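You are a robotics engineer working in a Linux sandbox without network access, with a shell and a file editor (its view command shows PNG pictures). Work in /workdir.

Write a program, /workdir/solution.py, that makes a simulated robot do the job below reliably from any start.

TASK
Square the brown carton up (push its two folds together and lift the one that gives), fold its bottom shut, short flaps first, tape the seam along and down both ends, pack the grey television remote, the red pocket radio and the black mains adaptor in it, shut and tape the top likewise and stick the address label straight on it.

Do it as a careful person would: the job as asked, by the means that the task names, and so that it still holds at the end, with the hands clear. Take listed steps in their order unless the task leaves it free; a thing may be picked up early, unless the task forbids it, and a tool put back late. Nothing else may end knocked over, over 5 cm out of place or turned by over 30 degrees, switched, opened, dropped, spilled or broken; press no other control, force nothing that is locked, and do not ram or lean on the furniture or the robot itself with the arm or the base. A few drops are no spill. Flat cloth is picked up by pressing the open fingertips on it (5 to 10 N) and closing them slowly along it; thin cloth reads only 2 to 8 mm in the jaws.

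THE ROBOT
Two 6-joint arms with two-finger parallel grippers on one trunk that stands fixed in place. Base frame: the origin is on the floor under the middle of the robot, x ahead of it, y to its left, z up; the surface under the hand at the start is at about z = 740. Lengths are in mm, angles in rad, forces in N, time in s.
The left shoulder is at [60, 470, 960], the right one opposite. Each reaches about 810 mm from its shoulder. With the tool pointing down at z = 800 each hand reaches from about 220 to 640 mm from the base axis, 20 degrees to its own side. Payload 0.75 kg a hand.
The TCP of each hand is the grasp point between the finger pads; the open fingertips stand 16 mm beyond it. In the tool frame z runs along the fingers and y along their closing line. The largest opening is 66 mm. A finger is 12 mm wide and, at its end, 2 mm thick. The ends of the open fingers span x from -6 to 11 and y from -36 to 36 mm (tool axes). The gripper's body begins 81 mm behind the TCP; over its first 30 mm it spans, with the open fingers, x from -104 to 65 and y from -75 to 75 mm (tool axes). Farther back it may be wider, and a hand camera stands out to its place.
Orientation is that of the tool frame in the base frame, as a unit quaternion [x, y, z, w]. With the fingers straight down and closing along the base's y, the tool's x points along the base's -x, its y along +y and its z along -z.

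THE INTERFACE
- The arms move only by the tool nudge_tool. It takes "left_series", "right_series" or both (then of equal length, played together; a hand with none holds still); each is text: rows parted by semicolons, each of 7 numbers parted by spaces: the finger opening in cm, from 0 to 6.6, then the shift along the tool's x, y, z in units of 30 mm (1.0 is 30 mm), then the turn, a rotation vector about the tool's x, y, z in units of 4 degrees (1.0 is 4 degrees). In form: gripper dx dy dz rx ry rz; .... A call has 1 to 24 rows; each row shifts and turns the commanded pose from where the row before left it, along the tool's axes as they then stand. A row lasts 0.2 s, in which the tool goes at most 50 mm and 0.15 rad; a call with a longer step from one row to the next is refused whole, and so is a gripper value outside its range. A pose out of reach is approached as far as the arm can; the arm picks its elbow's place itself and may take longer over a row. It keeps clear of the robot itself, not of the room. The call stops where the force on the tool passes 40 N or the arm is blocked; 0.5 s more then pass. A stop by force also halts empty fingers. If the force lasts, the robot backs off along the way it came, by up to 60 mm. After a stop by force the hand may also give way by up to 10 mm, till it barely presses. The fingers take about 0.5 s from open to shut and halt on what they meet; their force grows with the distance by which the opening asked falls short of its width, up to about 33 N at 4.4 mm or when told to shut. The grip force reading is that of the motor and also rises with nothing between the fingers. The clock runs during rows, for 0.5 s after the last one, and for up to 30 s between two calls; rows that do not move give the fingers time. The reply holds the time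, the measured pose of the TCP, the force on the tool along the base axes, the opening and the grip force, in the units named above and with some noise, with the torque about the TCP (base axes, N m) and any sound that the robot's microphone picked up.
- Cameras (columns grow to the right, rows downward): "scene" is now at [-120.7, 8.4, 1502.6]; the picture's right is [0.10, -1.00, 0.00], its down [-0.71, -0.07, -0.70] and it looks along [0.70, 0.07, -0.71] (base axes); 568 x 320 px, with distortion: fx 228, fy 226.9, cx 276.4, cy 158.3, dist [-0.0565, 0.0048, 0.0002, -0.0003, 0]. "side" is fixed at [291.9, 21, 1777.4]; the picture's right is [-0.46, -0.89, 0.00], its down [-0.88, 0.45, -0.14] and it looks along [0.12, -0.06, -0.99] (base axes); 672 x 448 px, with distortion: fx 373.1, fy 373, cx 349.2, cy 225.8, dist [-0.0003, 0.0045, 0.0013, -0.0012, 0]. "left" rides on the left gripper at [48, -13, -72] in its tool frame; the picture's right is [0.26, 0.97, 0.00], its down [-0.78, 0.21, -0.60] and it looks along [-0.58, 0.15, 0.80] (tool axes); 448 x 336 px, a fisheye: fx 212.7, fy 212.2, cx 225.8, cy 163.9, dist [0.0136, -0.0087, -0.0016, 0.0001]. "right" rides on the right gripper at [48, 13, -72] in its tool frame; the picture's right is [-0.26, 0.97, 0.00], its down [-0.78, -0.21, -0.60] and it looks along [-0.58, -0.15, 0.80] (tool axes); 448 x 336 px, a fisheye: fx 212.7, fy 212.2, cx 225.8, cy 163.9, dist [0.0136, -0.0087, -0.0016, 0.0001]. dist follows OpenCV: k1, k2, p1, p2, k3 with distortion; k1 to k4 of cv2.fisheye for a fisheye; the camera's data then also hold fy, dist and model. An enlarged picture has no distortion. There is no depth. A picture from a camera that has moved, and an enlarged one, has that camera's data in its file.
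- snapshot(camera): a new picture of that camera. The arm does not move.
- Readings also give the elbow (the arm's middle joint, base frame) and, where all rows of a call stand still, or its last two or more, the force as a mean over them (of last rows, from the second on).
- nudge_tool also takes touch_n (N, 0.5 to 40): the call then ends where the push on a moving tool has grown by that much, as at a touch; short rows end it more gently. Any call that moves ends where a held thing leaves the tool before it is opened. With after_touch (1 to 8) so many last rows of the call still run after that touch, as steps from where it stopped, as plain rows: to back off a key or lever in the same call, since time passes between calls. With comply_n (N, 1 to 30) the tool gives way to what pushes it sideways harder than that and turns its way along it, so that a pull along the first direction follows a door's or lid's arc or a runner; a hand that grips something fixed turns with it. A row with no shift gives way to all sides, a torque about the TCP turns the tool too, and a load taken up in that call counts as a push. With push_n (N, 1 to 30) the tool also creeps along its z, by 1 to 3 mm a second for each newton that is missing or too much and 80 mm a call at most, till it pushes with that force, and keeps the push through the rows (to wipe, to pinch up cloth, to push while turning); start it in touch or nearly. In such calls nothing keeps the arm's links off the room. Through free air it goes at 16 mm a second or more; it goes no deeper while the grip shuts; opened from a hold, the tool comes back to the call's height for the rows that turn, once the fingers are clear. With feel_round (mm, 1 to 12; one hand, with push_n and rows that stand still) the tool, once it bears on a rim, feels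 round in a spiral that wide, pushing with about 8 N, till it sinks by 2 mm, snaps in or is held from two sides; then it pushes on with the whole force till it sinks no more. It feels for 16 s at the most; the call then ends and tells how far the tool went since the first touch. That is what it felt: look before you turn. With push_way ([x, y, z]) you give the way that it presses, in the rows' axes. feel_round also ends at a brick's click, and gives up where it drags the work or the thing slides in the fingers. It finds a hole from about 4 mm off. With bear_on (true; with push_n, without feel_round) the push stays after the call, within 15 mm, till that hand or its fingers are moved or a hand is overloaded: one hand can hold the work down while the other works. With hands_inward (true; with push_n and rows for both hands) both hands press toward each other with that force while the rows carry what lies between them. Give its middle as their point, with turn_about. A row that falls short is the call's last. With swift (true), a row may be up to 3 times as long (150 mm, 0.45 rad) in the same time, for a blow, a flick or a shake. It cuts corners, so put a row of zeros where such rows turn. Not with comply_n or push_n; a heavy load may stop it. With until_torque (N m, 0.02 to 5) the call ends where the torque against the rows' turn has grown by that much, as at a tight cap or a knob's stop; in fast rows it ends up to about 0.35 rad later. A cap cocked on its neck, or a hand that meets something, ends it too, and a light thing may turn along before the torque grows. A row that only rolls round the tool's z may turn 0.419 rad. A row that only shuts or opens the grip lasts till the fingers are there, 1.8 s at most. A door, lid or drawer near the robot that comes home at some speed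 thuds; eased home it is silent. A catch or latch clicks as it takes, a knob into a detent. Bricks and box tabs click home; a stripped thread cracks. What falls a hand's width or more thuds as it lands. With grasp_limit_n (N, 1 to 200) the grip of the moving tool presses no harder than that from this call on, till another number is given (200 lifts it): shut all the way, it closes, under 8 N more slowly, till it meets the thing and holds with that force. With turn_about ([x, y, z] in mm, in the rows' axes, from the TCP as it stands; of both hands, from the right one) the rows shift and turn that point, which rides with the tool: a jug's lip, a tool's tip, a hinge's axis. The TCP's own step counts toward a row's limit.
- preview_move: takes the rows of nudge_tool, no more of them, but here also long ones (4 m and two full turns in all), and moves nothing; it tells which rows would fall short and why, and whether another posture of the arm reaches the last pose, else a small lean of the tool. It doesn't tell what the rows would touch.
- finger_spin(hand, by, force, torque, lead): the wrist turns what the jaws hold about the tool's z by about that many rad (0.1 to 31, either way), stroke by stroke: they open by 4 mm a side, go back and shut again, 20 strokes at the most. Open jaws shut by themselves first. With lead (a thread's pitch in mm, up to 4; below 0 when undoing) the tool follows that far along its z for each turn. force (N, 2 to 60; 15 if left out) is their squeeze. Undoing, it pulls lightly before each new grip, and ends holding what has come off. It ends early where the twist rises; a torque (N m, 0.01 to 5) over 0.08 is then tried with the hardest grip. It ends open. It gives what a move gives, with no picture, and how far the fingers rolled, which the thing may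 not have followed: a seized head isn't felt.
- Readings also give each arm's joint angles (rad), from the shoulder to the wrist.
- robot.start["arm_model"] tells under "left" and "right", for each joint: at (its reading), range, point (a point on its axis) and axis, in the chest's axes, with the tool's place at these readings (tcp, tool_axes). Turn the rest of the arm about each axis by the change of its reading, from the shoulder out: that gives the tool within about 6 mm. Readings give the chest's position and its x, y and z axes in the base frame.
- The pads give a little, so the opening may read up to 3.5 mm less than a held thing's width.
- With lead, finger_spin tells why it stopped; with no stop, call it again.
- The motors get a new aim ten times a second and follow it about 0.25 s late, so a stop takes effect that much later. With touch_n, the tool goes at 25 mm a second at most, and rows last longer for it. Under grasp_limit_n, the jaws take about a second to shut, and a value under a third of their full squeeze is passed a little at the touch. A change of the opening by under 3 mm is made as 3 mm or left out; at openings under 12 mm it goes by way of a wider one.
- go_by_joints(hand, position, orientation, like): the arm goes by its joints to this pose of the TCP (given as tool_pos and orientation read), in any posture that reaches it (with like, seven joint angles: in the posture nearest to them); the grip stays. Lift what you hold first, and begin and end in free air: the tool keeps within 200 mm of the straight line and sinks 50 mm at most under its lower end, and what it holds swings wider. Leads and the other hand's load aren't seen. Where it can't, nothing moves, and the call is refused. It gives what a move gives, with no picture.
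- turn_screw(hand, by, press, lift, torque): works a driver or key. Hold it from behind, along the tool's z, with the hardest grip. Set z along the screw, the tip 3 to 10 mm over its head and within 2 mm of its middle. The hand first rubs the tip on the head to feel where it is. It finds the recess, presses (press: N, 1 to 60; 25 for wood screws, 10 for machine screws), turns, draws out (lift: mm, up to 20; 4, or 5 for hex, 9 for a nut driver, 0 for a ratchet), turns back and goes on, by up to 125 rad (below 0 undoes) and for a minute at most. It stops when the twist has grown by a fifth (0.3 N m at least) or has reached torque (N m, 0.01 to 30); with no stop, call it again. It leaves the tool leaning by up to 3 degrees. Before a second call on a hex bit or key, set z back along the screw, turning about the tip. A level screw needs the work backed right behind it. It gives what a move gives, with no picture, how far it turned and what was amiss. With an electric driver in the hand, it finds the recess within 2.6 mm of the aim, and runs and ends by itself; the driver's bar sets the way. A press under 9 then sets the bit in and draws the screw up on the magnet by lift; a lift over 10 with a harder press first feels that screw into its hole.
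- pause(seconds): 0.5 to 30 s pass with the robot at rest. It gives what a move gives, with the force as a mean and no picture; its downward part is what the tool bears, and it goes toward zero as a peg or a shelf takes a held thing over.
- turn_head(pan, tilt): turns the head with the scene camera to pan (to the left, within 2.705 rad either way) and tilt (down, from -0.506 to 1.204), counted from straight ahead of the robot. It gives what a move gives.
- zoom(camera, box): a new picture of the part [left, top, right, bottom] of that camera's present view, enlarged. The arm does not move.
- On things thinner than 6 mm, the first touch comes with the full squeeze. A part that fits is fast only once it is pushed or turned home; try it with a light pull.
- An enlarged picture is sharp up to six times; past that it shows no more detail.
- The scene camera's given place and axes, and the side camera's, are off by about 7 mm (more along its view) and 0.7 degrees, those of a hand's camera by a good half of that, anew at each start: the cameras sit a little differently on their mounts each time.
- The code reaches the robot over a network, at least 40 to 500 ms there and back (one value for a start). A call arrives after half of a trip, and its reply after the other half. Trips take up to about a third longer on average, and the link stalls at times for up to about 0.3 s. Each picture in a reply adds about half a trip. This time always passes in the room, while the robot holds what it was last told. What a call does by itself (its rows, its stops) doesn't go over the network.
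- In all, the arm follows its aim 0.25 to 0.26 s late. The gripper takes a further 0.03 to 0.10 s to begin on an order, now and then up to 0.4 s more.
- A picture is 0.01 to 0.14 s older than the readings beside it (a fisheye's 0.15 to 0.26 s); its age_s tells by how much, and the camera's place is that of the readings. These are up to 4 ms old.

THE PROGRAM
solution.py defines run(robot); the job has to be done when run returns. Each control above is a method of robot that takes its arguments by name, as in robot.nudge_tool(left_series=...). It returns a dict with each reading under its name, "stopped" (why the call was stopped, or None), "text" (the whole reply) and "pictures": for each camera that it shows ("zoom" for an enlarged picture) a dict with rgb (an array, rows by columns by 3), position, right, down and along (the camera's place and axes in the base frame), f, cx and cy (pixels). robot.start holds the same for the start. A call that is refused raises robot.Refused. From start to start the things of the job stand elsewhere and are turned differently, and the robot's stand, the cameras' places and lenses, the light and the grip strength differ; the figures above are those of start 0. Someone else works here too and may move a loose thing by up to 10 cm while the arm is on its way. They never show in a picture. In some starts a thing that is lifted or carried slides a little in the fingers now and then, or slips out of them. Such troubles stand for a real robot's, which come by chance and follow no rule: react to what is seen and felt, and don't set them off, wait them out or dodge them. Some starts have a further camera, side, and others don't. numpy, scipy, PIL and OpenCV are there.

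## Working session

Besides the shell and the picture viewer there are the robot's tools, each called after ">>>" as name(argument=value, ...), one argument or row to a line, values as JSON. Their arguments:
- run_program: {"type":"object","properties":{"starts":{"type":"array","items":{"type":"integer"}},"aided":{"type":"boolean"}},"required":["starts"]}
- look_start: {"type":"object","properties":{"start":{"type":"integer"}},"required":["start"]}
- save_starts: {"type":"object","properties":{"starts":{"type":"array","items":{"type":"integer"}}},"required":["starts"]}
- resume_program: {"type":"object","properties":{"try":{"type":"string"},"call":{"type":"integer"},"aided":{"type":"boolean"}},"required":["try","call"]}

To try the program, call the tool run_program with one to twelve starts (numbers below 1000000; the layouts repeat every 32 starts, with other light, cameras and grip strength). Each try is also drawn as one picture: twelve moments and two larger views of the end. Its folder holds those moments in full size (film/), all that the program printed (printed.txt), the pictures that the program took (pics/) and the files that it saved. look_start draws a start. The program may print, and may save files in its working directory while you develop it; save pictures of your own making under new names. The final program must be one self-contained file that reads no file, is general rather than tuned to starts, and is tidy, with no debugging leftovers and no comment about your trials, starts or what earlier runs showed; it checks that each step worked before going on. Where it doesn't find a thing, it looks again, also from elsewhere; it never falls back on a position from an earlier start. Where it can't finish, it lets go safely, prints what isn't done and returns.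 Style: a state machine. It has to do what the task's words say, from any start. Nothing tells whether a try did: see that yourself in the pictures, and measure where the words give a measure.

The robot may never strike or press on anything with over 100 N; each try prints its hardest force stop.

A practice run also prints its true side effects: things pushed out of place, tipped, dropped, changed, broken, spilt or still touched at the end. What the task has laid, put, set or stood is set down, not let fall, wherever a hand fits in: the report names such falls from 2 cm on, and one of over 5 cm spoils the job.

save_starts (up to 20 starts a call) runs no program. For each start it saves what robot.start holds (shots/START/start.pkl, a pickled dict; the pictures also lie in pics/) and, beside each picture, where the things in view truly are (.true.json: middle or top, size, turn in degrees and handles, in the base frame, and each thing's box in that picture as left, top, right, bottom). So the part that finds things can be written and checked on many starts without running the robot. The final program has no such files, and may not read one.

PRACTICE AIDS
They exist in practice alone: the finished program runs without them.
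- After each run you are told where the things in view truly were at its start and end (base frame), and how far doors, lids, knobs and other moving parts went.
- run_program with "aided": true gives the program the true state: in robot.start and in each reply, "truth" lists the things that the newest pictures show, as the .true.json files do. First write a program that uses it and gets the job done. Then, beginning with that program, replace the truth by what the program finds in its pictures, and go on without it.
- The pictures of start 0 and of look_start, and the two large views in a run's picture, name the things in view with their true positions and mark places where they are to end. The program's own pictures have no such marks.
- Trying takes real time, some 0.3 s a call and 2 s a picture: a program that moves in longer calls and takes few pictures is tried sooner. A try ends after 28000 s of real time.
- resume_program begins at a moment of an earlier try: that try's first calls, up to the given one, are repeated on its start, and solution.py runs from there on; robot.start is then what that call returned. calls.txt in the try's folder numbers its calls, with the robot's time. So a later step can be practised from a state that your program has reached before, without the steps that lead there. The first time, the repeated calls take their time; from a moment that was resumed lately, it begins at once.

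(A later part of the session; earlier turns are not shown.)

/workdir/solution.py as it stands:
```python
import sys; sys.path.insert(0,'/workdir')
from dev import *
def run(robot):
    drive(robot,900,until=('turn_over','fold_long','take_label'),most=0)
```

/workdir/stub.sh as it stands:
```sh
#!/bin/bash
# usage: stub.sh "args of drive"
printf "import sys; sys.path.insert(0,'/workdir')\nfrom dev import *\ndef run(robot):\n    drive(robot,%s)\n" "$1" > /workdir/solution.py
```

```bash
cd /workdir && ./stub.sh "3000,most=5" && rm -rf src_078 && cp -r src src_078 && df -h /workdir | tail -1
```

```text
/dev/vda        252G  3.3G   78G   5% /
```

>>> run_program(
  starts=[64,65,66,67,69,70,71,73,74,78,80,85],
  aided=true,
)

```text
start 64: the program ran to its end; ended at 1123 s after 684 calls; force stops 1, the hardest at 40 N; side effects: none; picture: runs/078_start64/film.png
truly, at the start (base frame, mm): brown carton middle [375.0, -80.0, 742.0], turned -90.0 degrees; grey television remote middle [340.0, 175.0, 750.0], turned -90.0 degrees; brown carton inside top [335.0, -80.0, 818.0], turned -90.0 degrees; red pocket radio middle [320.0, 92.0, 754.0], turned -90.0 degrees; black mains adaptor middle [495.0, 130.0, 755.0], turned -90.0 degrees; address label middle [579.0, -50.0, 815.0], turned -90.0 degrees; brown carton back wall middle [375.0, -230.0, 751.0], turned to 178.0 degrees (shut 90.0, open 0.0); brown carton back top flap middle [459.0, -230.0, 751.0], turned to 0.0 degrees (shut 90.0, open 0.0); brown carton back bottom flap middle [291.0, -230.0, 751.0], turned to 0.0 degrees (shut 90.0, open 0.0); brown carton right bottom flap middle [295.0, -265.0, 744.0], turned to -0.0 degrees (shut 90.0, open 0.0); brown carton left wall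 middle [375.0, -45.0, 748.0], turned to 2.0 degrees (shut 90.0, open 0.0); brown carton front top flap middle [459.0, -80.0, 742.0], turned to 0.0 degrees (shut 90.0, open 0.0); brown carton front bottom flap middle [291.0, -80.0, 742.0], turned to 0.0 degrees (shut 90.0, open 0.0); brown carton left top flap middle [455.0, -45.0, 748.0], turned to 0.0 degrees (shut 90.0, open 0.0); brown carton left bottom flap middle [295.0, -45.0, 748.0], turned to 0.0 degrees (shut 90.0, open 0.0); label feeder middle [605.0, -50.0, 777.0], turned -90.0 degrees
truly, at the end (base frame, mm): brown carton middle [327.0, -103.0, 787.0], turned -8.0 degrees; grey television remote middle [337.0, -144.0, 757.0], turned -98.0 degrees; brown carton inside top [317.0, -179.0, 748.0], turned -8.0 degrees; red pocket radio middle [327.0, -186.0, 789.0], turned 169.0 degrees; black mains adaptor middle [311.0, -203.0, 760.0], turned -100.0 degrees; address label middle [579.0, -50.0, 815.0], turned -90.0 degrees; red tape gun middle [415.0, -441.0, 769.0], turned 8.0 degrees; brown carton back top flap middle [310.0, -217.0, 833.0], turned to 90.3 degrees (shut 90.0, open 0.0); brown carton back wall middle [305.0, -255.0, 787.0], turned to 89.2 degrees (shut 90.0, open 0.0); brown carton right top flap middle [389.0, -188.0, 829.0], turned to 90.0 degrees (shut 90.0, open 0.0); brown carton left top flap middle [243.0, -170.0, 829.0], turned to 90.0 degrees (shut 90.0, open 0.0); mug middle [70.0, -810.0, 847.0], turned 110.0 degrees
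truly, parts that move: brown carton back wall turns from 90 (shut) to 0 (open) degrees: 178 at the start, 45 to 178 on the way, 89.2 at the end; brown carton back top flap turns from 90 (shut) to 0 (open) degrees: 0 at the start, -54.4 to 90.3 on the way, 90.3 at the end; brown carton back bottom flap turns from 90 (shut) to 0 (open) degrees: 0 at the start, -7.3 to 90.3 on the way, 90 at the end; brown carton right bottom flap turns from 90 (shut) to 0 (open) degrees: -0 at the start, -0.2 to 145.1 on the way, 89.7 at the end; brown carton left wall turns from 90 (shut) to 0 (open) degrees: 2 at the start, 2 to 135 on the way, 90.8 at the end; brown carton front top flap turns from 90 (shut) to 0 (open) degrees: 0 at the start, -30.1 to 90.3 on the way, 90.3 at the end; brown carton front bottom flap turns from 90 (shut) to 0 (open) degrees: 0 at the start, 0 to 90.3 on the way, 90 at the end; brown carton left top flap turns from 90 (shut) to 0 (open) degrees: 0 at the start, -1.5 to 141.6 on the way, 90 at the end

start 65: the program ran to its end; ended at 1084 s after 652 calls; force stops 0; side effects: none; picture: runs/078_start65/film.png
truly, at the start (base frame, mm): grey television remote middle [407.0, 142.0, 750.0], turned 93.0 degrees; brown carton inside top [437.0, -201.0, 818.0], turned -92.0 degrees; red pocket radio middle [424.0, 43.0, 754.0], turned -76.0 degrees; black mains adaptor middle [537.0, 67.0, 755.0], turned -88.0 degrees; address label middle [653.0, -79.0, 815.0], turned -97.0 degrees; brown carton front bottom flap middle [393.0, -199.0, 742.0], turned to 0.0 degrees (shut 90.0, open 0.0); brown carton left bottom flap middle [398.0, -164.0, 748.0], turned to 0.0 degrees (shut 90.0, open 0.0); brown carton left wall middle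 [478.0, -167.0, 748.0], turned to 2.0 degrees (shut 90.0, open 0.0); brown carton back bottom flap middle [388.0, -349.0, 751.0], turned to 0.0 degrees (shut 90.0, open 0.0); brown carton back wall middle [472.0, -352.0, 751.0], turned to 178.0 degrees (shut 90.0, open 0.0); brown carton right bottom flap middle [391.0, -384.0, 744.0], turned to -0.0 degrees (shut 90.0, open 0.0); brown carton left top flap middle [558.0, -169.0, 748.0], turned to 0.0 degrees (shut 90.0, open 0.0); brown carton front top flap middle [560.0, -204.0, 742.0], turned to 0.0 degrees (shut 90.0, open 0.0); brown carton right wall middle [471.0, -387.0, 744.0], turned to 2.0 degrees (shut 90.0, open 0.0); brown carton back top flap middle [556.0, -354.0, 751.0], turned to 0.0 degrees (shut 90.0, open 0.0); red tape gun middle [442.0, -540.0, 769.0], turned 15.0 degrees
truly, at the end (base frame, mm): brown carton middle [408.0, -98.0, 787.0], turned -14.0 degrees; grey television remote middle [404.0, -135.0, 757.0], turned 77.0 degrees; brown carton inside top [389.0, -173.0, 748.0], turned -14.0 degrees; red pocket radio middle [381.0, -171.0, 787.0], turned 168.0 degrees; black mains adaptor middle [387.0, -212.0, 760.0], turned -103.0 degrees; address label middle [396.0, -151.0, 835.0], turned -104.0 degrees; red tape gun middle [465.0, -521.0, 769.0], turned 18.0 degrees; brown carton back top flap middle [382.0, -211.0, 833.0], turned to 90.1 degrees (shut 90.0, open 0.0); brown carton back wall middle [373.0, -248.0, 787.0], turned to 90.7 degrees (shut 90.0, open 0.0); brown carton right top flap middle [462.0, -191.0, 829.0], turned to 90.0 degrees (shut 90.0, open 0.0)
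truly, parts that move: brown carton front bottom flap turns from 90 (shut) to 0 (open) degrees: 0 at the start, 0 to 90.3 on the way, 89.9 at the end; brown carton left bottom flap turns from 90 (shut) to 0 (open) degrees: 0 at the start, -0.2 to 144.2 on the way, 89.7 at the end; brown carton left wall turns from 90 (shut) to 0 (open) degrees: 2 at the start, 2 to 135 on the way, 89.3 at the end; brown carton back bottom flap turns from 90 (shut) to 0 (open) degrees: 0 at the start, -7.8 to 90.3 on the way, 89.9 at the end; brown carton back wall turns from 90 (shut) to 0 (open) degrees: 178 at the start, 45 to 178 on the way, 90.7 at the end; brown carton right bottom flap turns from 90 (shut) to 0 (open) degrees: -0 at the start, -0 to 145.2 on the way, 89.7 at the end; brown carton left top flap turns from 90 (shut) to 0 (open) degrees: 0 at the start, -0.2 to 142 on the way, 90 at the end; brown carton front top flap turns from 90 (shut) to 0 (open) degrees: 0 at the start, -33.4 to 90.3 on the way, 90.3 at the end

start 66: the program ran to its end; ended at 1294 s after 808 calls; force stops 1, the hardest at 40 N; side effects: none; picture: runs/078_start66/film.png
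truly, at the start (base frame, mm): brown carton middle [422.0, -144.0, 742.0], turned -103.0 degrees; grey television remote middle [343.0, 180.0, 750.0], turned -81.0 degrees; brown carton inside top [383.0, -135.0, 818.0], turned -103.0 degrees; red pocket radio middle [372.0, 88.0, 754.0], turned 79.0 degrees; black mains adaptor middle [520.0, 129.0, 755.0], turned -57.0 degrees; address label middle [604.0, -33.0, 815.0], turned -86.0 degrees; brown carton back wall middle [389.0, -290.0, 751.0], turned to 178.0 degrees (shut 90.0, open 0.0); brown carton left wall middle [430.0, -110.0, 748.0], turned to 2.0 degrees (shut 90.0, open 0.0); brown carton back bottom flap middle [307.0, -272.0, 751.0], turned to 0.0 degrees (shut 90.0, open 0.0); brown carton back top flap middle [471.0, -308.0, 751.0], turned to 0.0 degrees (shut 90.0, open 0.0); brown carton front bottom flap middle [340.0, -126.0, 742.0], turned to 0.0 degrees (shut 90.0, open 0.0); brown carton front top flap middle [504.0, -162.0, 742.0], turned to 0.0 degrees (shut 90.0, open 0.0); brown carton left bottom flap middle [352.0, -92.0, 748.0], turned to 0.0 degrees (shut 90.0, open 0.0); brown carton left top flap middle [508.0, -127.0, 748.0], turned to 0.0 degrees (shut 90.0, open 0.0); brown carton right bottom flap middle [304.0, -307.0, 744.0], turned to -0.0 degrees (shut 90.0, open 0.0); carton leaflet middle [685.0, -328.0, 873.0], turned -91.0 degrees
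truly, at the end (base frame, mm): brown carton middle [346.0, -75.0, 787.0], turned -2.0 degrees; grey television remote middle [348.0, -112.0, 757.0], turned -92.0 degrees; brown carton inside top [343.0, -151.0, 748.0], turned -2.0 degrees; red pocket radio middle [350.0, -165.0, 789.0], turned -4.0 degrees; black mains adaptor middle [339.0, -174.0, 760.0], turned -95.0 degrees; address label middle [346.0, -125.0, 835.0], turned -92.0 degrees; red tape gun middle [431.0, -464.0, 769.0], turned 12.0 degrees; brown carton back wall middle [338.0, -228.0, 787.0], turned to 89.5 degrees (shut 90.0, open 0.0); brown carton back top flap middle [340.0, -190.0, 833.0], turned to 90.1 degrees (shut 90.0, open 0.0); mug middle [70.0, -810.0, 847.0], turned 110.0 degrees
truly, parts that move: brown carton back wall turns from 90 (shut) to 0 (open) degrees: 178 at the start, 45.5 to 178 on the way, 89.5 at the end; brown carton left wall turns from 90 (shut) to 0 (open) degrees: 2 at the start, 2 to 134.5 on the way, 90.5 at the end; brown carton back bottom flap turns from 90 (shut) to 0 (open) degrees: 0 at the start, -7.3 to 90.4 on the way, 90 at the end; brown carton back top flap turns from 90 (shut) to 0 (open) degrees: 0 at the start, -55 to 90.3 on the way, 90.1 at the end; brown carton front bottom flap turns from 90 (shut) to 0 (open) degrees: 0 at the start, 0 to 90.3 on the way, 90 at the end; brown carton front top flap turns from 90 (shut) to 0 (open) degrees: 0 at the start, -30.3 to 90.3 on the way, 90.3 at the end; brown carton left bottom flap turns from 90 (shut) to 0 (open) degrees: 0 at the start, 0 to 137.7 on the way, 89.7 at the end; brown carton left top flap turns from 90 (shut) to 0 (open) degrees: 0 at the start, -0.9 to 139.6 on the way, 90 at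 the end

start 67: the program ran to its end; ended at 1544 s after 864 calls; force stops 1, the hardest at 40 N; side effects: none; picture: runs/078_start67/film.png
truly, at the start (base frame, mm): brown carton middle [473.0, -105.0, 742.0], turned -103.0 degrees; grey television remote middle [417.0, 143.0, 750.0], turned -85.0 degrees; brown carton inside top [435.0, -96.0, 818.0], turned -103.0 degrees; red pocket radio middle [316.0, 44.0, 754.0], turned -55.0 degrees; black mains adaptor middle [553.0, 102.0, 755.0], turned -99.0 degrees; address label middle [649.0, -82.0, 815.0], turned -97.0 degrees; brown carton back bottom flap middle [357.0, -232.0, 751.0], turned to 0.0 degrees (shut 90.0, open 0.0); brown carton back wall middle [439.0, -251.0, 751.0], turned to 178.0 degrees (shut 90.0, open 0.0); brown carton right bottom flap middle [353.0, -267.0, 744.0], turned to -0.0 degrees (shut 90.0, open 0.0); brown carton front bottom flap middle [392.0, -86.0, 742.0], turned to 0.0 degrees (shut 90.0, open 0.0); brown carton left bottom flap middle [403.0, -52.0, 748.0], turned to 0.0 degrees (shut 90.0, open 0.0); brown carton left wall middle [481.0, -70.0, 748.0], turned to 2.0 degrees (shut 90.0, open 0.0); brown carton back top flap middle [521.0, -270.0, 751.0], turned to 0.0 degrees (shut 90.0, open 0.0); brown carton front top flap middle [555.0, -124.0, 742.0], turned to 0.0 degrees (shut 90.0, open 0.0); brown carton left top flap middle [559.0, -89.0, 748.0], turned to 0.0 degrees (shut 90.0, open 0.0); label feeder middle [675.0, -85.0, 777.0], turned -97.0 degrees
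truly, at the end (base frame, mm): brown carton middle [411.0, -98.0, 787.0], turned -16.0 degrees; grey television remote middle [411.0, -132.0, 757.0], turned -103.0 degrees; brown carton inside top [389.0, -171.0, 748.0], turned -16.0 degrees; red pocket radio middle [385.0, -180.0, 789.0], turned 165.0 degrees; black mains adaptor middle [385.0, -198.0, 760.0], turned -105.0 degrees; address label middle [384.0, -133.0, 835.0], turned -104.0 degrees; red tape gun middle [466.0, -503.0, 769.0], turned 22.0 degrees; brown carton back wall middle [370.0, -246.0, 787.0], turned to 91.3 degrees (shut 90.0, open 0.0); brown carton back top flap middle [381.0, -209.0, 833.0], turned to 90.1 degrees (shut 90.0, open 0.0); brown carton right top flap middle [461.0, -193.0, 829.0], turned to 90.0 degrees (shut 90.0, open 0.0)
truly, parts that move: brown carton back bottom flap turns from 90 (shut) to 0 (open) degrees: 0 at the start, -8 to 90.4 on the way, 90 at the end; brown carton back wall turns from 90 (shut) to 0 (open) degrees: 178 at the start, 45 to 178 on the way, 91.3 at the end; brown carton right bottom flap turns from 90 (shut) to 0 (open) degrees: -0 at the start, -0 to 147.5 on the way, 89.7 at the end; brown carton front bottom flap turns from 90 (shut) to 0 (open) degrees: 0 at the start, 0 to 90.3 on the way, 90 at the end; brown carton left bottom flap turns from 90 (shut) to 0 (open) degrees: 0 at the start, -0.8 to 146.8 on the way, 89.7 at the end; brown carton left wall turns from 90 (shut) to 0 (open) degrees: 2 at the start, 2 to 135 on the way, 88.7 at the end; brown carton back top flap turns from 90 (shut) to 0 (open) degrees: 0 at the start, -55.1 to 90.3 on the way, 90.1 at the end; brown carton front top flap turns from 90 (shut) to 0 (open)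 degrees: 0 at the start, -38.6 to 90.3 on the way, 90.3 at the end

start 69: the program ran to its end; ended at 1138 s after 602 calls; force stops 2, the hardest at 50 N; side effects: parcel left is still touched; picture: runs/078_start69/film.png
truly, at the start (base frame, mm): brown carton middle [451.0, -193.0, 742.0], turned -102.0 degrees; grey television remote middle [375.0, 76.0, 750.0], turned -89.0 degrees; brown carton inside top [412.0, -184.0, 818.0], turned -102.0 degrees; red pocket radio middle [346.0, -6.0, 754.0], turned 73.0 degrees; black mains adaptor middle [569.0, 22.0, 755.0], turned -122.0 degrees; address label middle [627.0, -134.0, 815.0], turned -89.0 degrees; brown carton back bottom flap middle [337.0, -321.0, 751.0], turned to 0.0 degrees (shut 90.0, open 0.0); brown carton front bottom flap middle [369.0, -175.0, 742.0], turned to 0.0 degrees (shut 90.0, open 0.0); brown carton right bottom flap middle [333.0, -356.0, 744.0], turned to -0.0 degrees (shut 90.0, open 0.0); brown carton back wall middle [419.0, -339.0, 751.0], turned to 178.0 degrees (shut 90.0, open 0.0); brown carton left bottom flap middle [380.0, -141.0, 748.0], turned to 0.0 degrees (shut 90.0, open 0.0); brown carton left wall middle [458.0, -158.0, 748.0], turned to 2.0 degrees (shut 90.0, open 0.0); brown carton back top flap middle [501.0, -357.0, 751.0], turned to 0.0 degrees (shut 90.0, open 0.0); brown carton front top flap middle [533.0, -211.0, 742.0], turned to 0.0 degrees (shut 90.0, open 0.0); brown carton left top flap middle [537.0, -176.0, 748.0], turned to 0.0 degrees (shut 90.0, open 0.0); red tape gun middle [448.0, -531.0, 769.0], turned 3.0 degrees
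truly, at the end (base frame, mm): brown carton middle [314.0, -96.0, 788.0], turned -11.0 degrees; grey television remote middle [308.0, -134.0, 758.0], turned -101.0 degrees; brown carton inside top [300.0, -171.0, 748.0], turned -11.0 degrees; red pocket radio middle [288.0, -183.0, 789.0], turned -12.0 degrees; black mains adaptor middle [297.0, -199.0, 760.0], turned -103.0 degrees; address label middle [627.0, -134.0, 815.0], turned -89.0 degrees; brown carton back top flap middle [290.0, -217.0, 856.0], turned to 52.9 degrees (shut 90.0, open 0.0); brown carton back wall middle [285.0, -246.0, 787.0], turned to 89.7 degrees (shut 90.0, open 0.0); brown carton right top flap middle [372.0, -184.0, 831.0], turned to 87.5 degrees (shut 90.0, open 0.0)
truly, parts that move: brown carton back bottom flap turns from 90 (shut) to 0 (open) degrees: 0 at the start, -6.9 to 90.3 on the way, 89.8 at the end; brown carton front bottom flap turns from 90 (shut) to 0 (open) degrees: 0 at the start, 0 to 90.3 on the way, 89.8 at the end; brown carton right bottom flap turns from 90 (shut) to 0 (open) degrees: -0 at the start, -0 to 146.7 on the way, 89.7 at the end; brown carton back wall turns from 90 (shut) to 0 (open) degrees: 178 at the start, 45 to 178 on the way, 89.7 at the end; brown carton left bottom flap turns from 90 (shut) to 0 (open) degrees: 0 at the start, 0 to 143 on the way, 89.7 at the end; brown carton left wall turns from 90 (shut) to 0 (open) degrees: 2 at the start, 2 to 135 on the way, 90.3 at the end; brown carton back top flap turns from 90 (shut) to 0 (open) degrees: 0 at the start, -54.8 to 90.3 on the way, 52.9 at the end; brown carton front top flap turns from 90 (shut) to 0 (open) degrees: 0 at the start, -29.5 to 90.3 on the way, 53.1 at the end

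start 70: the program ran to its end; ended at 1110 s after 612 calls; force stops 6, the hardest at 42 N; side effects: none; picture: runs/078_start70/film.png
truly, at the start (base frame, mm): brown carton middle [523.0, -219.0, 742.0], turned -89.0 degrees; grey television remote middle [426.0, 89.0, 750.0], turned 80.0 degrees; brown carton inside top [483.0, -220.0, 818.0], turned -89.0 degrees; red pocket radio middle [387.0, -11.0, 754.0], turned -62.0 degrees; black mains adaptor middle [614.0, 48.0, 755.0], turned -89.0 degrees; address label middle [680.0, -143.0, 815.0], turned -76.0 degrees; brown carton back bottom flap middle [442.0, -371.0, 751.0], turned to 0.0 degrees (shut 90.0, open 0.0); brown carton back wall middle [526.0, -369.0, 751.0], turned to 178.0 degrees (shut 90.0, open 0.0); brown carton right bottom flap middle [447.0, -406.0, 744.0], turned to -0.0 degrees (shut 90.0, open 0.0); brown carton front bottom flap middle [439.0, -221.0, 742.0], turned to 0.0 degrees (shut 90.0, open 0.0); brown carton left bottom flap middle [442.0, -186.0, 748.0], turned to 0.0 degrees (shut 90.0, open 0.0); brown carton back top flap middle [610.0, -368.0, 751.0], turned to 0.0 degrees (shut 90.0, open 0.0); brown carton left wall middle [522.0, -184.0, 748.0], turned to 2.0 degrees (shut 90.0, open 0.0); brown carton front top flap middle [606.0, -218.0, 742.0], turned to 0.0 degrees (shut 90.0, open 0.0); red tape gun middle [504.0, -575.0, 769.0], turned 9.0 degrees; brown carton left top flap middle [602.0, -183.0, 748.0], turned to 0.0 degrees (shut 90.0, open 0.0)
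truly, at the end (base frame, mm): brown carton middle [326.0, -209.0, 788.0], turned 4.0 degrees; grey television remote middle [336.0, -243.0, 758.0], turned 94.0 degrees; brown carton inside top [332.0, -285.0, 748.0], turned 4.0 degrees; red pocket radio middle [328.0, -292.0, 789.0], turned -179.0 degrees; black mains adaptor middle [336.0, -313.0, 760.0], turned -90.0 degrees; address label middle [680.0, -143.0, 815.0], turned -76.0 degrees; brown carton back top flap middle [334.0, -332.0, 856.0], turned to 52.9 degrees (shut 90.0, open 0.0); brown carton back wall middle [336.0, -362.0, 787.0], turned to 89.4 degrees (shut 90.0, open 0.0); brown carton left top flap middle [258.0, -291.0, 831.0], turned to 87.7 degrees (shut 90.0, open 0.0); brown carton right top flap middle [405.0, -280.0, 832.0], turned to 86.9 degrees (shut 90.0, open 0.0); red tape gun middle [514.0, -560.0, 769.0], turned 11.0 degrees; brown carton front top flap middle [328.0, -234.0, 862.0], turned to 41.0 degrees (shut 90.0, open 0.0); brown carton left wall middle [220.0, -294.0, 788.0], turned to 90.6 degrees (shut 90.0, open 0.0); brown carton back bottom flap middle [333.0, -324.0, 742.0], turned to 89.8 degrees (shut 90.0, open 0.0); brown carton right wall middle [443.0, -277.0, 788.0], turned to 90.6 degrees (shut 90.0, open 0.0); brown carton left bottom flap middle [258.0, -291.0, 746.0], turned to 89.7 degrees (shut 90.0, open 0.0)
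truly, parts that move: brown carton back bottom flap turns from 90 (shut) to 0 (open) degrees: 0 at the start, -7.1 to 90.3 on the way, 89.8 at the end; brown carton back wall turns from 90 (shut) to 0 (open) degrees: 178 at the start, 45 to 178 on the way, 89.4 at the end; brown carton right bottom flap turns from 90 (shut) to 0 (open) degrees: -0 at the start, -0 to 145.3 on the way, 89.7 at the end; brown carton front bottom flap turns from 90 (shut) to 0 (open) degrees: 0 at the start, 0 to 90.3 on the way, 89.8 at the end; brown carton left bottom flap turns from 90 (shut) to 0 (open) degrees: 0 at the start, 0 to 143.5 on the way, 89.7 at the end; brown carton back top flap turns from 90 (shut) to 0 (open) degrees: 0 at the start, -52.7 to 90.3 on the way, 52.9 at the end; brown carton left wall turns from 90 (shut) to 0 (open) degrees: 2 at the start, 2 to 135 on the way, 90.6 at the end; brown carton front top flap turns from 90 (shut) to 0 (open) degrees: 0 at the start, -35.9 to 79.7 on the way, 41 at the end

start 71: the program ran to its end; ended at 1150 s after 642 calls; force stops 4, the hardest at 40 N; side effects: none; picture: runs/078_start71/film.png
truly, at the start (base frame, mm): brown carton middle [433.0, -87.0, 742.0], turned -79.0 degrees; grey television remote middle [381.0, 180.0, 750.0], turned 84.0 degrees; brown carton inside top [394.0, -94.0, 818.0], turned -79.0 degrees; red pocket radio middle [326.0, 81.0, 754.0], turned -87.0 degrees; black mains adaptor middle [565.0, 110.0, 755.0], turned -96.0 degrees; address label middle [613.0, -33.0, 815.0], turned -100.0 degrees; brown carton left bottom flap middle [348.0, -67.0, 748.0], turned to 0.0 degrees (shut 90.0, open 0.0); brown carton front bottom flap middle [351.0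, -102.0, 742.0], turned to 0.0 degrees (shut 90.0, open 0.0); brown carton left wall middle [427.0, -52.0, 748.0], turned to 2.0 degrees (shut 90.0, open 0.0); brown carton back bottom flap middle [379.0, -249.0, 751.0], turned to 0.0 degrees (shut 90.0, open 0.0); brown carton back wall middle [461.0, -234.0, 751.0], turned to 178.0 degrees (shut 90.0, open 0.0); brown carton right bottom flap middle [389.0, -283.0, 744.0], turned to -0.0 degrees (shut 90.0, open 0.0); brown carton left top flap middle [505.0, -37.0, 748.0], turned to 0.0 degrees (shut 90.0, open 0.0); brown carton front top flap middle [516.0, -71.0, 742.0], turned to 0.0 degrees (shut 90.0, open 0.0); brown carton back top flap middle [543.0, -218.0, 751.0], turned to 0.0 degrees (shut 90.0, open 0.0); red tape gun middle [453.0, -412.0, 769.0], turned 11.0 degrees
truly, at the end (base frame, mm): brown carton middle [371.0, -105.0, 787.0], turned -12.0 degrees; grey television remote middle [364.0, -142.0, 757.0], turned 80.0 degrees; brown carton inside top [355.0, -180.0, 748.0], turned -12.0 degrees; red pocket radio middle [347.0, -183.0, 789.0], turned 168.0 degrees; black mains adaptor middle [352.0, -206.0, 760.0], turned -103.0 degrees; address label middle [366.0, -156.0, 835.0], turned -103.0 degrees; red tape gun middle [467.0, -431.0, 769.0], turned 0.0 degrees; brown carton back top flap middle [345.0, -217.0, 833.0], turned to 90.1 degrees (shut 90.0, open 0.0); brown carton back wall middle [337.0, -255.0, 787.0], turned to 89.3 degrees (shut 90.0, open 0.0); mug middle [120.0, -810.0, 847.0], turned 110.0 degrees; brown carton right top flap middle [426.0, -194.0, 829.0], turned to 90.0 degrees (shut 90.0, open 0.0); brown carton left top flap middle [281.0, -165.0, 829.0], turned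 to 90.0 degrees (shut 90.0, open 0.0)
truly, parts that move: brown carton left bottom flap turns from 90 (shut) to 0 (open) degrees: 0 at the start, 0 to 142.9 on the way, 89.7 at the end; brown carton front bottom flap turns from 90 (shut) to 0 (open) degrees: 0 at the start, 0 to 90.3 on the way, 90 at the end; brown carton left wall turns from 90 (shut) to 0 (open) degrees: 2 at the start, 2 to 134.9 on the way, 90.7 at the end; brown carton back bottom flap turns from 90 (shut) to 0 (open) degrees: 0 at the start, -7.7 to 90.3 on the way, 90 at the end; brown carton back wall turns from 90 (shut) to 0 (open) degrees: 178 at the start, 45.1 to 178 on the way, 89.3 at the end; brown carton right bottom flap turns from 90 (shut) to 0 (open) degrees: -0 at the start, -0 to 143.2 on the way, 89.7 at the end; brown carton left top flap turns from 90 (shut) to 0 (open) degrees: 0 at the start, -0.1 to 140.7 on the way, 90 at the end; brown carton front top flap turns from 90 (shut) to 0 (open) degrees: 0 at the start, -32.4 to 90.3 on the way, 90.3 at the end

start 73: the program ran to its end; ended at 781 s after 502 calls; force stops 1, the hardest at 40 N; side effects: none; picture: runs/078_start73/film.png
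truly, at the start (base frame, mm): brown carton middle [383.0, -106.0, 742.0], turned -83.0 degrees; grey television remote middle [340.0, 175.0, 750.0], turned -90.0 degrees; brown carton inside top [344.0, -111.0, 818.0], turned -83.0 degrees; red pocket radio middle [357.0, 93.0, 754.0], turned -104.0 degrees; black mains adaptor middle [541.0, 152.0, 755.0], turned -108.0 degrees; address label middle [588.0, -39.0, 815.0], turned -82.0 degrees; brown carton left bottom flap middle [300.0, -81.0, 748.0], turned to 0.0 degrees (shut 90.0, open 0.0); brown carton front bottom flap middle [300.0, -117.0, 742.0], turned to 0.0 degrees (shut 90.0, open 0.0); brown carton left wall middle [379.0, -71.0, 748.0], turned to 2.0 degrees (shut 90.0, open 0.0); brown carton back bottom flap middle [319.0, -265.0, 751.0], turned to 0.0 degrees (shut 90.0, open 0.0); brown carton left top flap middle [458.0, -62.0, 748.0], turned to 0.0 degrees (shut 90.0, open 0.0); brown carton back wall middle [402.0, -255.0, 751.0], turned to 178.0 degrees (shut 90.0, open 0.0); brown carton front top flap middle [467.0, -96.0, 742.0], turned to 0.0 degrees (shut 90.0, open 0.0); brown carton right bottom flap middle [327.0, -300.0, 744.0], turned to -0.0 degrees (shut 90.0, open 0.0); brown carton right wall middle [406.0, -290.0, 744.0], turned to 2.0 degrees (shut 90.0, open 0.0); brown carton back top flap middle [485.0, -245.0, 751.0], turned to 0.0 degrees (shut 90.0, open 0.0)
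truly, at the end (base frame, mm): brown carton middle [365.0, -78.0, 861.0], turned 175.0 degrees; grey television remote middle [340.0, 175.0, 750.0], turned -90.0 degrees; brown carton inside top [358.0, -154.0, 901.0], turned 175.0 degrees; red pocket radio middle [357.0, 93.0, 754.0], turned -104.0 degrees; black mains adaptor middle [541.0, 152.0, 755.0], turned -108.0 degrees; address label middle [588.0, -39.0, 815.0], turned -82.0 degrees; red tape gun middle [451.0, -448.0, 769.0], turned 3.0 degrees; brown carton back wall middle [351.0, -231.0, 861.0], turned to 89.9 degrees (shut 90.0, open 0.0); brown carton back bottom flap middle [355.0, -193.0, 907.0], turned to 90.2 degrees (shut 90.0, open 0.0); brown carton back top flap middle [351.0, -231.0, 778.0], turned to -0.8 degrees (shut 90.0, open 0.0); brown carton left bottom flap middle [432.0, -161.0, 903.0], turned to 90.4 degrees (shut 90.0, open 0.0); mug middle [70.0, -810.0, 847.0], turned 110.0 degrees; brown carton right bottom flap middle [285.0, -147.0, 903.0], turned to 90.1 degrees (shut 90.0, open 0.0)
truly, parts that move: brown carton left bottom flap turns from 90 (shut) to 0 (open) degrees: 0 at the start, -0.5 to 149.2 on the way, 90.4 at the end; brown carton front bottom flap turns from 90 (shut) to 0 (open) degrees: 0 at the start, 0 to 90.5 on the way, 90.3 at the end; brown carton left wall turns from 90 (shut) to 0 (open) degrees: 2 at the start, 2 to 135 on the way, 90.1 at the end; brown carton back bottom flap turns from 90 (shut) to 0 (open) degrees: 0 at the start, -7.4 to 90.5 on the way, 90.2 at the end; brown carton left top flap turns from 90 (shut) to 0 (open) degrees: 0 at the start, 0 to 0 on the way, -0 at the end; brown carton back wall turns from 90 (shut) to 0 (open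) degrees: 178 at the start, 45 to 178 on the way, 89.9 at the end; brown carton front top flap turns from 90 (shut) to 0 (open) degrees: 0 at the start, 0 to 4.4 on the way, 1.5 at the end; brown carton right bottom flap turns from 90 (shut) to 0 (open) degrees: -0 at the start, -0 to 147.5 on the way, 90.1 at the end

start 74: the program ran to its end; ended at 1045 s after 681 calls; force stops 5, the hardest at 40 N; side effects: none; picture: runs/078_start74/film.png
truly, at the start (base frame, mm): brown carton middle [476.0, -233.0, 742.0], turned -68.0 degrees; grey television remote middle [456.0, 78.0, 750.0], turned -86.0 degrees; brown carton inside top [439.0, -248.0, 818.0], turned -68.0 degrees; red pocket radio middle [383.0, -16.0, 754.0], turned -91.0 degrees; black mains adaptor middle [601.0, 52.0, 755.0], turned -84.0 degrees; address label middle [659.0, -134.0, 815.0], turned -90.0 degrees; brown carton left bottom flap middle [389.0, -231.0, 748.0], turned to 0.0 degrees (shut 90.0, open 0.0); brown carton front bottom flap middle [398.0, -265.0, 742.0], turned to 0.0 degrees (shut 90.0, open 0.0); brown carton back bottom flap middle [454.0, -404.0, 751.0], turned to 0.0 degrees (shut 90.0, open 0.0); brown carton left wall middle [463.0, -201.0, 748.0], turned to 2.0 degrees (shut 90.0, open 0.0); brown carton back wall middle [532.0, -373.0, 751.0], turned to 178.0 degrees (shut 90.0, open 0.0); brown carton right bottom flap middle [471.0, -435.0, 744.0], turned to -0.0 degrees (shut 90.0, open 0.0); brown carton right wall middle [545.0, -405.0, 744.0], turned to 2.0 degrees (shut 90.0, open 0.0); brown carton left top flap middle [537.0, -171.0, 748.0], turned to 0.0 degrees (shut 90.0, open 0.0); brown carton front top flap middle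 [554.0, -202.0, 742.0], turned to 0.0 degrees (shut 90.0, open 0.0); brown carton back top flap middle [610.0, -341.0, 751.0], turned to 0.0 degrees (shut 90.0, open 0.0)
truly, at the end (base frame, mm): brown carton middle [398.0, -103.0, 787.0], turned -11.0 degrees; grey television remote middle [388.0, -139.0, 757.0], turned -99.0 degrees; brown carton inside top [384.0, -178.0, 748.0], turned -11.0 degrees; red pocket radio middle [393.0, -176.0, 787.0], turned 167.0 degrees; black mains adaptor middle [372.0, -213.0, 760.0], turned -101.0 degrees; address label middle [659.0, -134.0, 815.0], turned -90.0 degrees; red tape gun middle [532.0, -564.0, 769.0], turned 4.0 degrees; brown carton back top flap middle [374.0, -224.0, 856.0], turned to 53.0 degrees (shut 90.0, open 0.0); brown carton back wall middle [368.0, -254.0, 787.0], turned to 89.7 degrees (shut 90.0, open 0.0); brown carton right top flap middle [492.0, -199.0, 867.0], turned to 1.1 degrees (shut 90.0, open 0.0); brown carton left top flap middle [311.0, -165.0, 831.0], turned to 87.5 degrees (shut 90.0, open 0.0)
truly, parts that move: brown carton left bottom flap turns from 90 (shut) to 0 (open) degrees: 0 at the start, 0 to 142.6 on the way, 89.7 at the end; brown carton front bottom flap turns from 90 (shut) to 0 (open) degrees: 0 at the start, 0 to 90.3 on the way, 90 at the end; brown carton back bottom flap turns from 90 (shut) to 0 (open) degrees: 0 at the start, -5.7 to 90.3 on the way, 90 at the end; brown carton left wall turns from 90 (shut) to 0 (open) degrees: 2 at the start, 2 to 135 on the way, 90.3 at the end; brown carton back wall turns from 90 (shut) to 0 (open) degrees: 178 at the start, 45 to 178 on the way, 89.7 at the end; brown carton right bottom flap turns from 90 (shut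) to 0 (open) degrees: -0 at the start, -0 to 141.8 on the way, 89.7 at the end; brown carton right wall turns from 90 (shut) to 0 (open) degrees: 2 at the start, 2 to 135 on the way, 90.3 at the end; brown carton left top flap turns from 90 (shut) to 0 (open) degrees: 0 at the start, -2.3 to 138 on the way, 87.5 at the end

start 78: the program ran to its end; ended at 1168 s after 673 calls; force stops 0; side effects: none; picture: runs/078_start78/film.png
truly, at the start (base frame, mm): brown carton middle [433.0, -113.0, 742.0], turned -84.0 degrees; grey television remote middle [407.0, 176.0, 750.0], turned -90.0 degrees; brown carton inside top [393.0, -117.0, 818.0], turned -84.0 degrees; red pocket radio middle [334.0, 85.0, 754.0], turned -76.0 degrees; black mains adaptor middle [574.0, 146.0, 755.0], turned -93.0 degrees; address label middle [610.0, -37.0, 815.0], turned -98.0 degrees; brown carton left bottom flap middle [350.0, -86.0, 748.0], turned to 0.0 degrees (shut 90.0, open 0.0); brown carton left wall middle [429.0, -78.0, 748.0], turned to 2.0 degrees (shut 90.0, open 0.0); brown carton front bottom flap middle [349.0, -121.0, 742.0], turned to 0.0 degrees (shut 90.0, open 0.0); brown carton back bottom flap middle [364.0, -271.0, 751.0], turned to 0.0 degrees (shut 90.0, open 0.0); brown carton left top flap middle [509.0, -70.0, 748.0], turned to 0.0 degrees (shut 90.0, open 0.0); brown carton back wall middle [448.0, -262.0, 751.0], turned to 178.0 degrees (shut 90.0, open 0.0); brown carton front top flap middle [516.0, -105.0, 742.0], turned to 0.0 degrees (shut 90.0, open 0.0); brown carton back top flap middle [531.0, -254.0, 751.0], turned to 0.0 degrees (shut 90.0, open 0.0); label feeder middle [635.0, -40.0, 777.0], turned -98.0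 degrees; red tape gun middle [454.0, -436.0, 769.0], turned 6.0 degrees
truly, at the end (base frame, mm): brown carton middle [371.0, -96.0, 787.0], turned -17.0 degrees; grey television remote middle [365.0, -126.0, 757.0], turned -108.0 degrees; brown carton inside top [349.0, -169.0, 748.0], turned -17.0 degrees; red pocket radio middle [339.0, -174.0, 789.0], turned 165.0 degrees; address label middle [610.0, -37.0, 815.0], turned -98.0 degrees; red tape gun middle [492.0, -417.0, 769.0], turned 3.0 degrees; brown carton back top flap middle [340.0, -207.0, 833.0], turned to 90.3 degrees (shut 90.0, open 0.0); brown carton back wall middle [329.0, -244.0, 787.0], turned to 91.1 degrees (shut 90.0, open 0.0); mug middle [120.0, -810.0, 847.0], turned 110.0 degrees; brown carton right top flap middle [420.0, -192.0, 829.0], turned to 90.0 degrees (shut 90.0, open 0.0)
truly, parts that move: brown carton left bottom flap turns from 90 (shut) to 0 (open) degrees: 0 at the start, 0 to 146.4 on the way, 89.7 at the end; brown carton left wall turns from 90 (shut) to 0 (open) degrees: 2 at the start, 2 to 135 on the way, 88.9 at the end; brown carton front bottom flap turns from 90 (shut) to 0 (open) degrees: 0 at the start, 0 to 90.4 on the way, 90 at the end; brown carton back bottom flap turns from 90 (shut) to 0 (open) degrees: 0 at the start, -7 to 90.4 on the way, 90 at the end; brown carton left top flap turns from 90 (shut) to 0 (open) degrees: 0 at the start, -1.8 to 143.5 on the way, 90 at the end; brown carton back wall turns from 90 (shut) to 0 (open) degrees: 178 at the start, 45 to 178 on the way, 91.1 at the end; brown carton front top flap turns from 90 (shut) to 0 (open) degrees: 0 at the start, -33.7 to 90.3 on the way, 90.3 at the end; brown carton back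 top flap turns from 90 (shut) to 0 (open) degrees: 0 at the start, -53.9 to 90.3 on the way, 90.3 at the end

start 80: the program ran to its end; ended at 920 s after 541 calls; force stops 0; side effects: none; picture: runs/078_start80/film.png
truly, at the start (base frame, mm): brown carton middle [426.0, -137.0, 742.0], turned -87.0 degrees; grey television remote middle [366.0, 145.0, 750.0], turned 77.0 degrees; brown carton inside top [387.0, -139.0, 818.0], turned -87.0 degrees; red pocket radio middle [422.0, 37.0, 754.0], turned 66.0 degrees; black mains adaptor middle [557.0, 111.0, 755.0], turned -58.0 degrees; address label middle [640.0, -77.0, 815.0], turned -88.0 degrees; brown carton front bottom flap middle [343.0, -142.0, 742.0], turned to 0.0 degrees (shut 90.0, open 0.0); brown carton left bottom flap middle [344.0, -107.0, 748.0], turned to 0.0 degrees (shut 90.0, open 0.0); brown carton back bottom flap middle [352.0, -292.0, 751.0], turned to 0.0 degrees (shut 90.0, open 0.0); brown carton left wall middle [424.0, -102.0, 748.0], turned to 2.0 degrees (shut 90.0, open 0.0); brown carton back wall middle [435.0, -286.0, 751.0], turned to 178.0 degrees (shut 90.0, open 0.0); brown carton right bottom flap middle [358.0, -326.0, 744.0], turned to -0.0 degrees (shut 90.0, open 0.0); brown carton right wall middle [438.0, -322.0, 744.0], turned to 2.0 degrees (shut 90.0, open 0.0); brown carton front top flap middle [510.0, -132.0, 742.0], turned to 0.0 degrees (shut 90.0, open 0.0); brown carton left top flap middle [504.0, -97.0, 748.0], turned to 0.0 degrees (shut 90.0, open 0.0); brown carton back top flap middle [519.0, -281.0, 751.0], turned to 0.0 degrees (shut 90.0, open 0.0)
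truly, at the end (base frame, mm): brown carton middle [389.0, -118.0, 787.0], turned -8.0 degrees; grey television remote middle [382.0, -152.0, 757.0], turned 82.0 degrees; brown carton inside top [379.0, -194.0, 748.0], turned -8.0 degrees; red pocket radio middle [370.0, -202.0, 789.0], turned -11.0 degrees; black mains adaptor middle [376.0, -222.0, 760.0], turned -101.0 degrees; address label middle [381.0, -171.0, 835.0], turned -98.0 degrees; red tape gun middle [478.0, -463.0, 769.0], turned 15.0 degrees; brown carton back top flap middle [369.0, -232.0, 833.0], turned to 90.1 degrees (shut 90.0, open 0.0); brown carton back wall middle [364.0, -270.0, 787.0], turned to 88.7 degrees (shut 90.0, open 0.0); brown carton left top flap middle [304.0, -185.0, 829.0], turned to 90.0 degrees (shut 90.0, open 0.0); brown carton right top flap middle [450.0, -203.0, 829.0], turned to 90.0 degrees (shut 90.0, open 0.0)
truly, parts that move: brown carton front bottom flap turns from 90 (shut) to 0 (open) degrees: 0 at the start, 0 to 90.3 on the way, 90 at the end; brown carton left bottom flap turns from 90 (shut) to 0 (open) degrees: 0 at the start, 0 to 143.9 on the way, 89.7 at the end; brown carton back bottom flap turns from 90 (shut) to 0 (open) degrees: 0 at the start, -7.6 to 90.3 on the way, 90 at the end; brown carton left wall turns from 90 (shut) to 0 (open) degrees: 2 at the start, 2 to 135 on the way, 91.3 at the end; brown carton back wall turns from 90 (shut) to 0 (open) degrees: 178 at the start, 45 to 178 on the way, 88.7 at the end; brown carton right bottom flap turns from 90 (shut) to 0 (open) degrees: -0 at the start, -0 to 146.8 on the way, 89.7 at the end; brown carton right wall turns from 90 (shut) to 0 (open) degrees: 2 at the start, 2 to 135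 on the way, 91.3 at the end; brown carton front top flap turns from 90 (shut) to 0 (open) degrees: 0 at the start, -32.4 to 90.3 on the way, 90.3 at the end

start 85: the program ran to its end; ended at 598 s after 347 calls; force stops 0; side effects: none; picture: runs/078_start85/film.png
truly, at the start (base frame, mm): brown carton middle [426.0, -281.0, 742.0], turned -83.0 degrees; grey television remote middle [371.0, 7.0, 750.0], turned -94.0 degrees; brown carton inside top [387.0, -285.0, 818.0], turned -83.0 degrees; red pocket radio middle [337.0, -72.0, 754.0], turned -85.0 degrees; black mains adaptor middle [515.0, -49.0, 755.0], turned -111.0 degrees; address label middle [640.0, -193.0, 815.0], turned -90.0 degrees; brown carton front bottom flap middle [343.0, -290.0, 742.0], turned to 0.0 degrees (shut 90.0, open 0.0); brown carton left bottom flap middle [343.0, -255.0, 748.0], turned to 0.0 degrees (shut 90.0, open 0.0); brown carton back bottom flap middle [360.0, -439.0, 751.0], turned to 0.0 degrees (shut 90.0, open 0.0); brown carton right bottom flap middle [368.0, -474.0, 744.0], turned to -0.0 degrees (shut 90.0, open 0.0); brown carton left wall middle [422.0, -246.0, 748.0], turned to 2.0 degrees (shut 90.0, open 0.0); brown carton back wall middle [444.0, -429.0, 751.0], turned to 178.0 degrees (shut 90.0, open 0.0); brown carton right wall middle [448.0, -465.0, 744.0], turned to 2.0 degrees (shut 90.0, open 0.0); brown carton left top flap middle [502.0, -236.0, 748.0], turned to 0.0 degrees (shut 90.0, open 0.0); brown carton front top flap middle [510.0, -271.0, 742.0], turned to 0.0 degrees (shut 90.0, open 0.0); brown carton back top flap middle [527.0, -420.0, 751.0], turned to 0.0 degrees (shut 90.0, open 0.0)
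truly, at the end (base frame, mm): brown carton middle [426.0, -67.0, 787.0], turned -9.0 degrees; grey television remote middle [442.0, 46.0, 750.0], turned -93.0 degrees; brown carton inside top [415.0, -143.0, 748.0], turned -9.0 degrees; red pocket radio middle [351.0, -415.0, 754.0], turned -91.0 degrees; black mains adaptor middle [515.0, -49.0, 755.0], turned -111.0 degrees; address label middle [640.0, -193.0, 815.0], turned -90.0 degrees; red tape gun middle [465.0, -598.0, 769.0], turned 3.0 degrees; brown carton back top flap middle [405.0, -237.0, 867.0], turned to -27.5 degrees (shut 90.0, open 0.0); brown carton back wall middle [408.0, -220.0, 787.0], turned to 91.7 degrees (shut 90.0, open 0.0)
truly, parts that move: brown carton front bottom flap turns from 90 (shut) to 0 (open) degrees: 0 at the start, 0 to 90.3 on the way, 90.2 at the end; brown carton left bottom flap turns from 90 (shut) to 0 (open) degrees: 0 at the start, -0.3 to 145.6 on the way, 89.9 at the end; brown carton back bottom flap turns from 90 (shut) to 0 (open) degrees: 0 at the start, -6.8 to 90.3 on the way, 90 at the end; brown carton right bottom flap turns from 90 (shut) to 0 (open) degrees: -0 at the start, -0 to 143.2 on the way, 89.9 at the end; brown carton left wall turns from 90 (shut) to 0 (open) degrees: 2 at the start, 2 to 135 on the way, 88.3 at the end; brown carton back wall turns from 90 (shut) to 0 (open) degrees: 178 at the start, 45 to 178 on the way, 91.7 at the end; brown carton right wall turns from 90 (shut) to 0 (open) degrees: 2 at the start, 2 to 135 on the way, 88.3 at the end; brown carton left top flap turns from 90 (shut) to 0 (open) degrees: 0 at the start, 0 to 0 on the way, -0 at the end
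```

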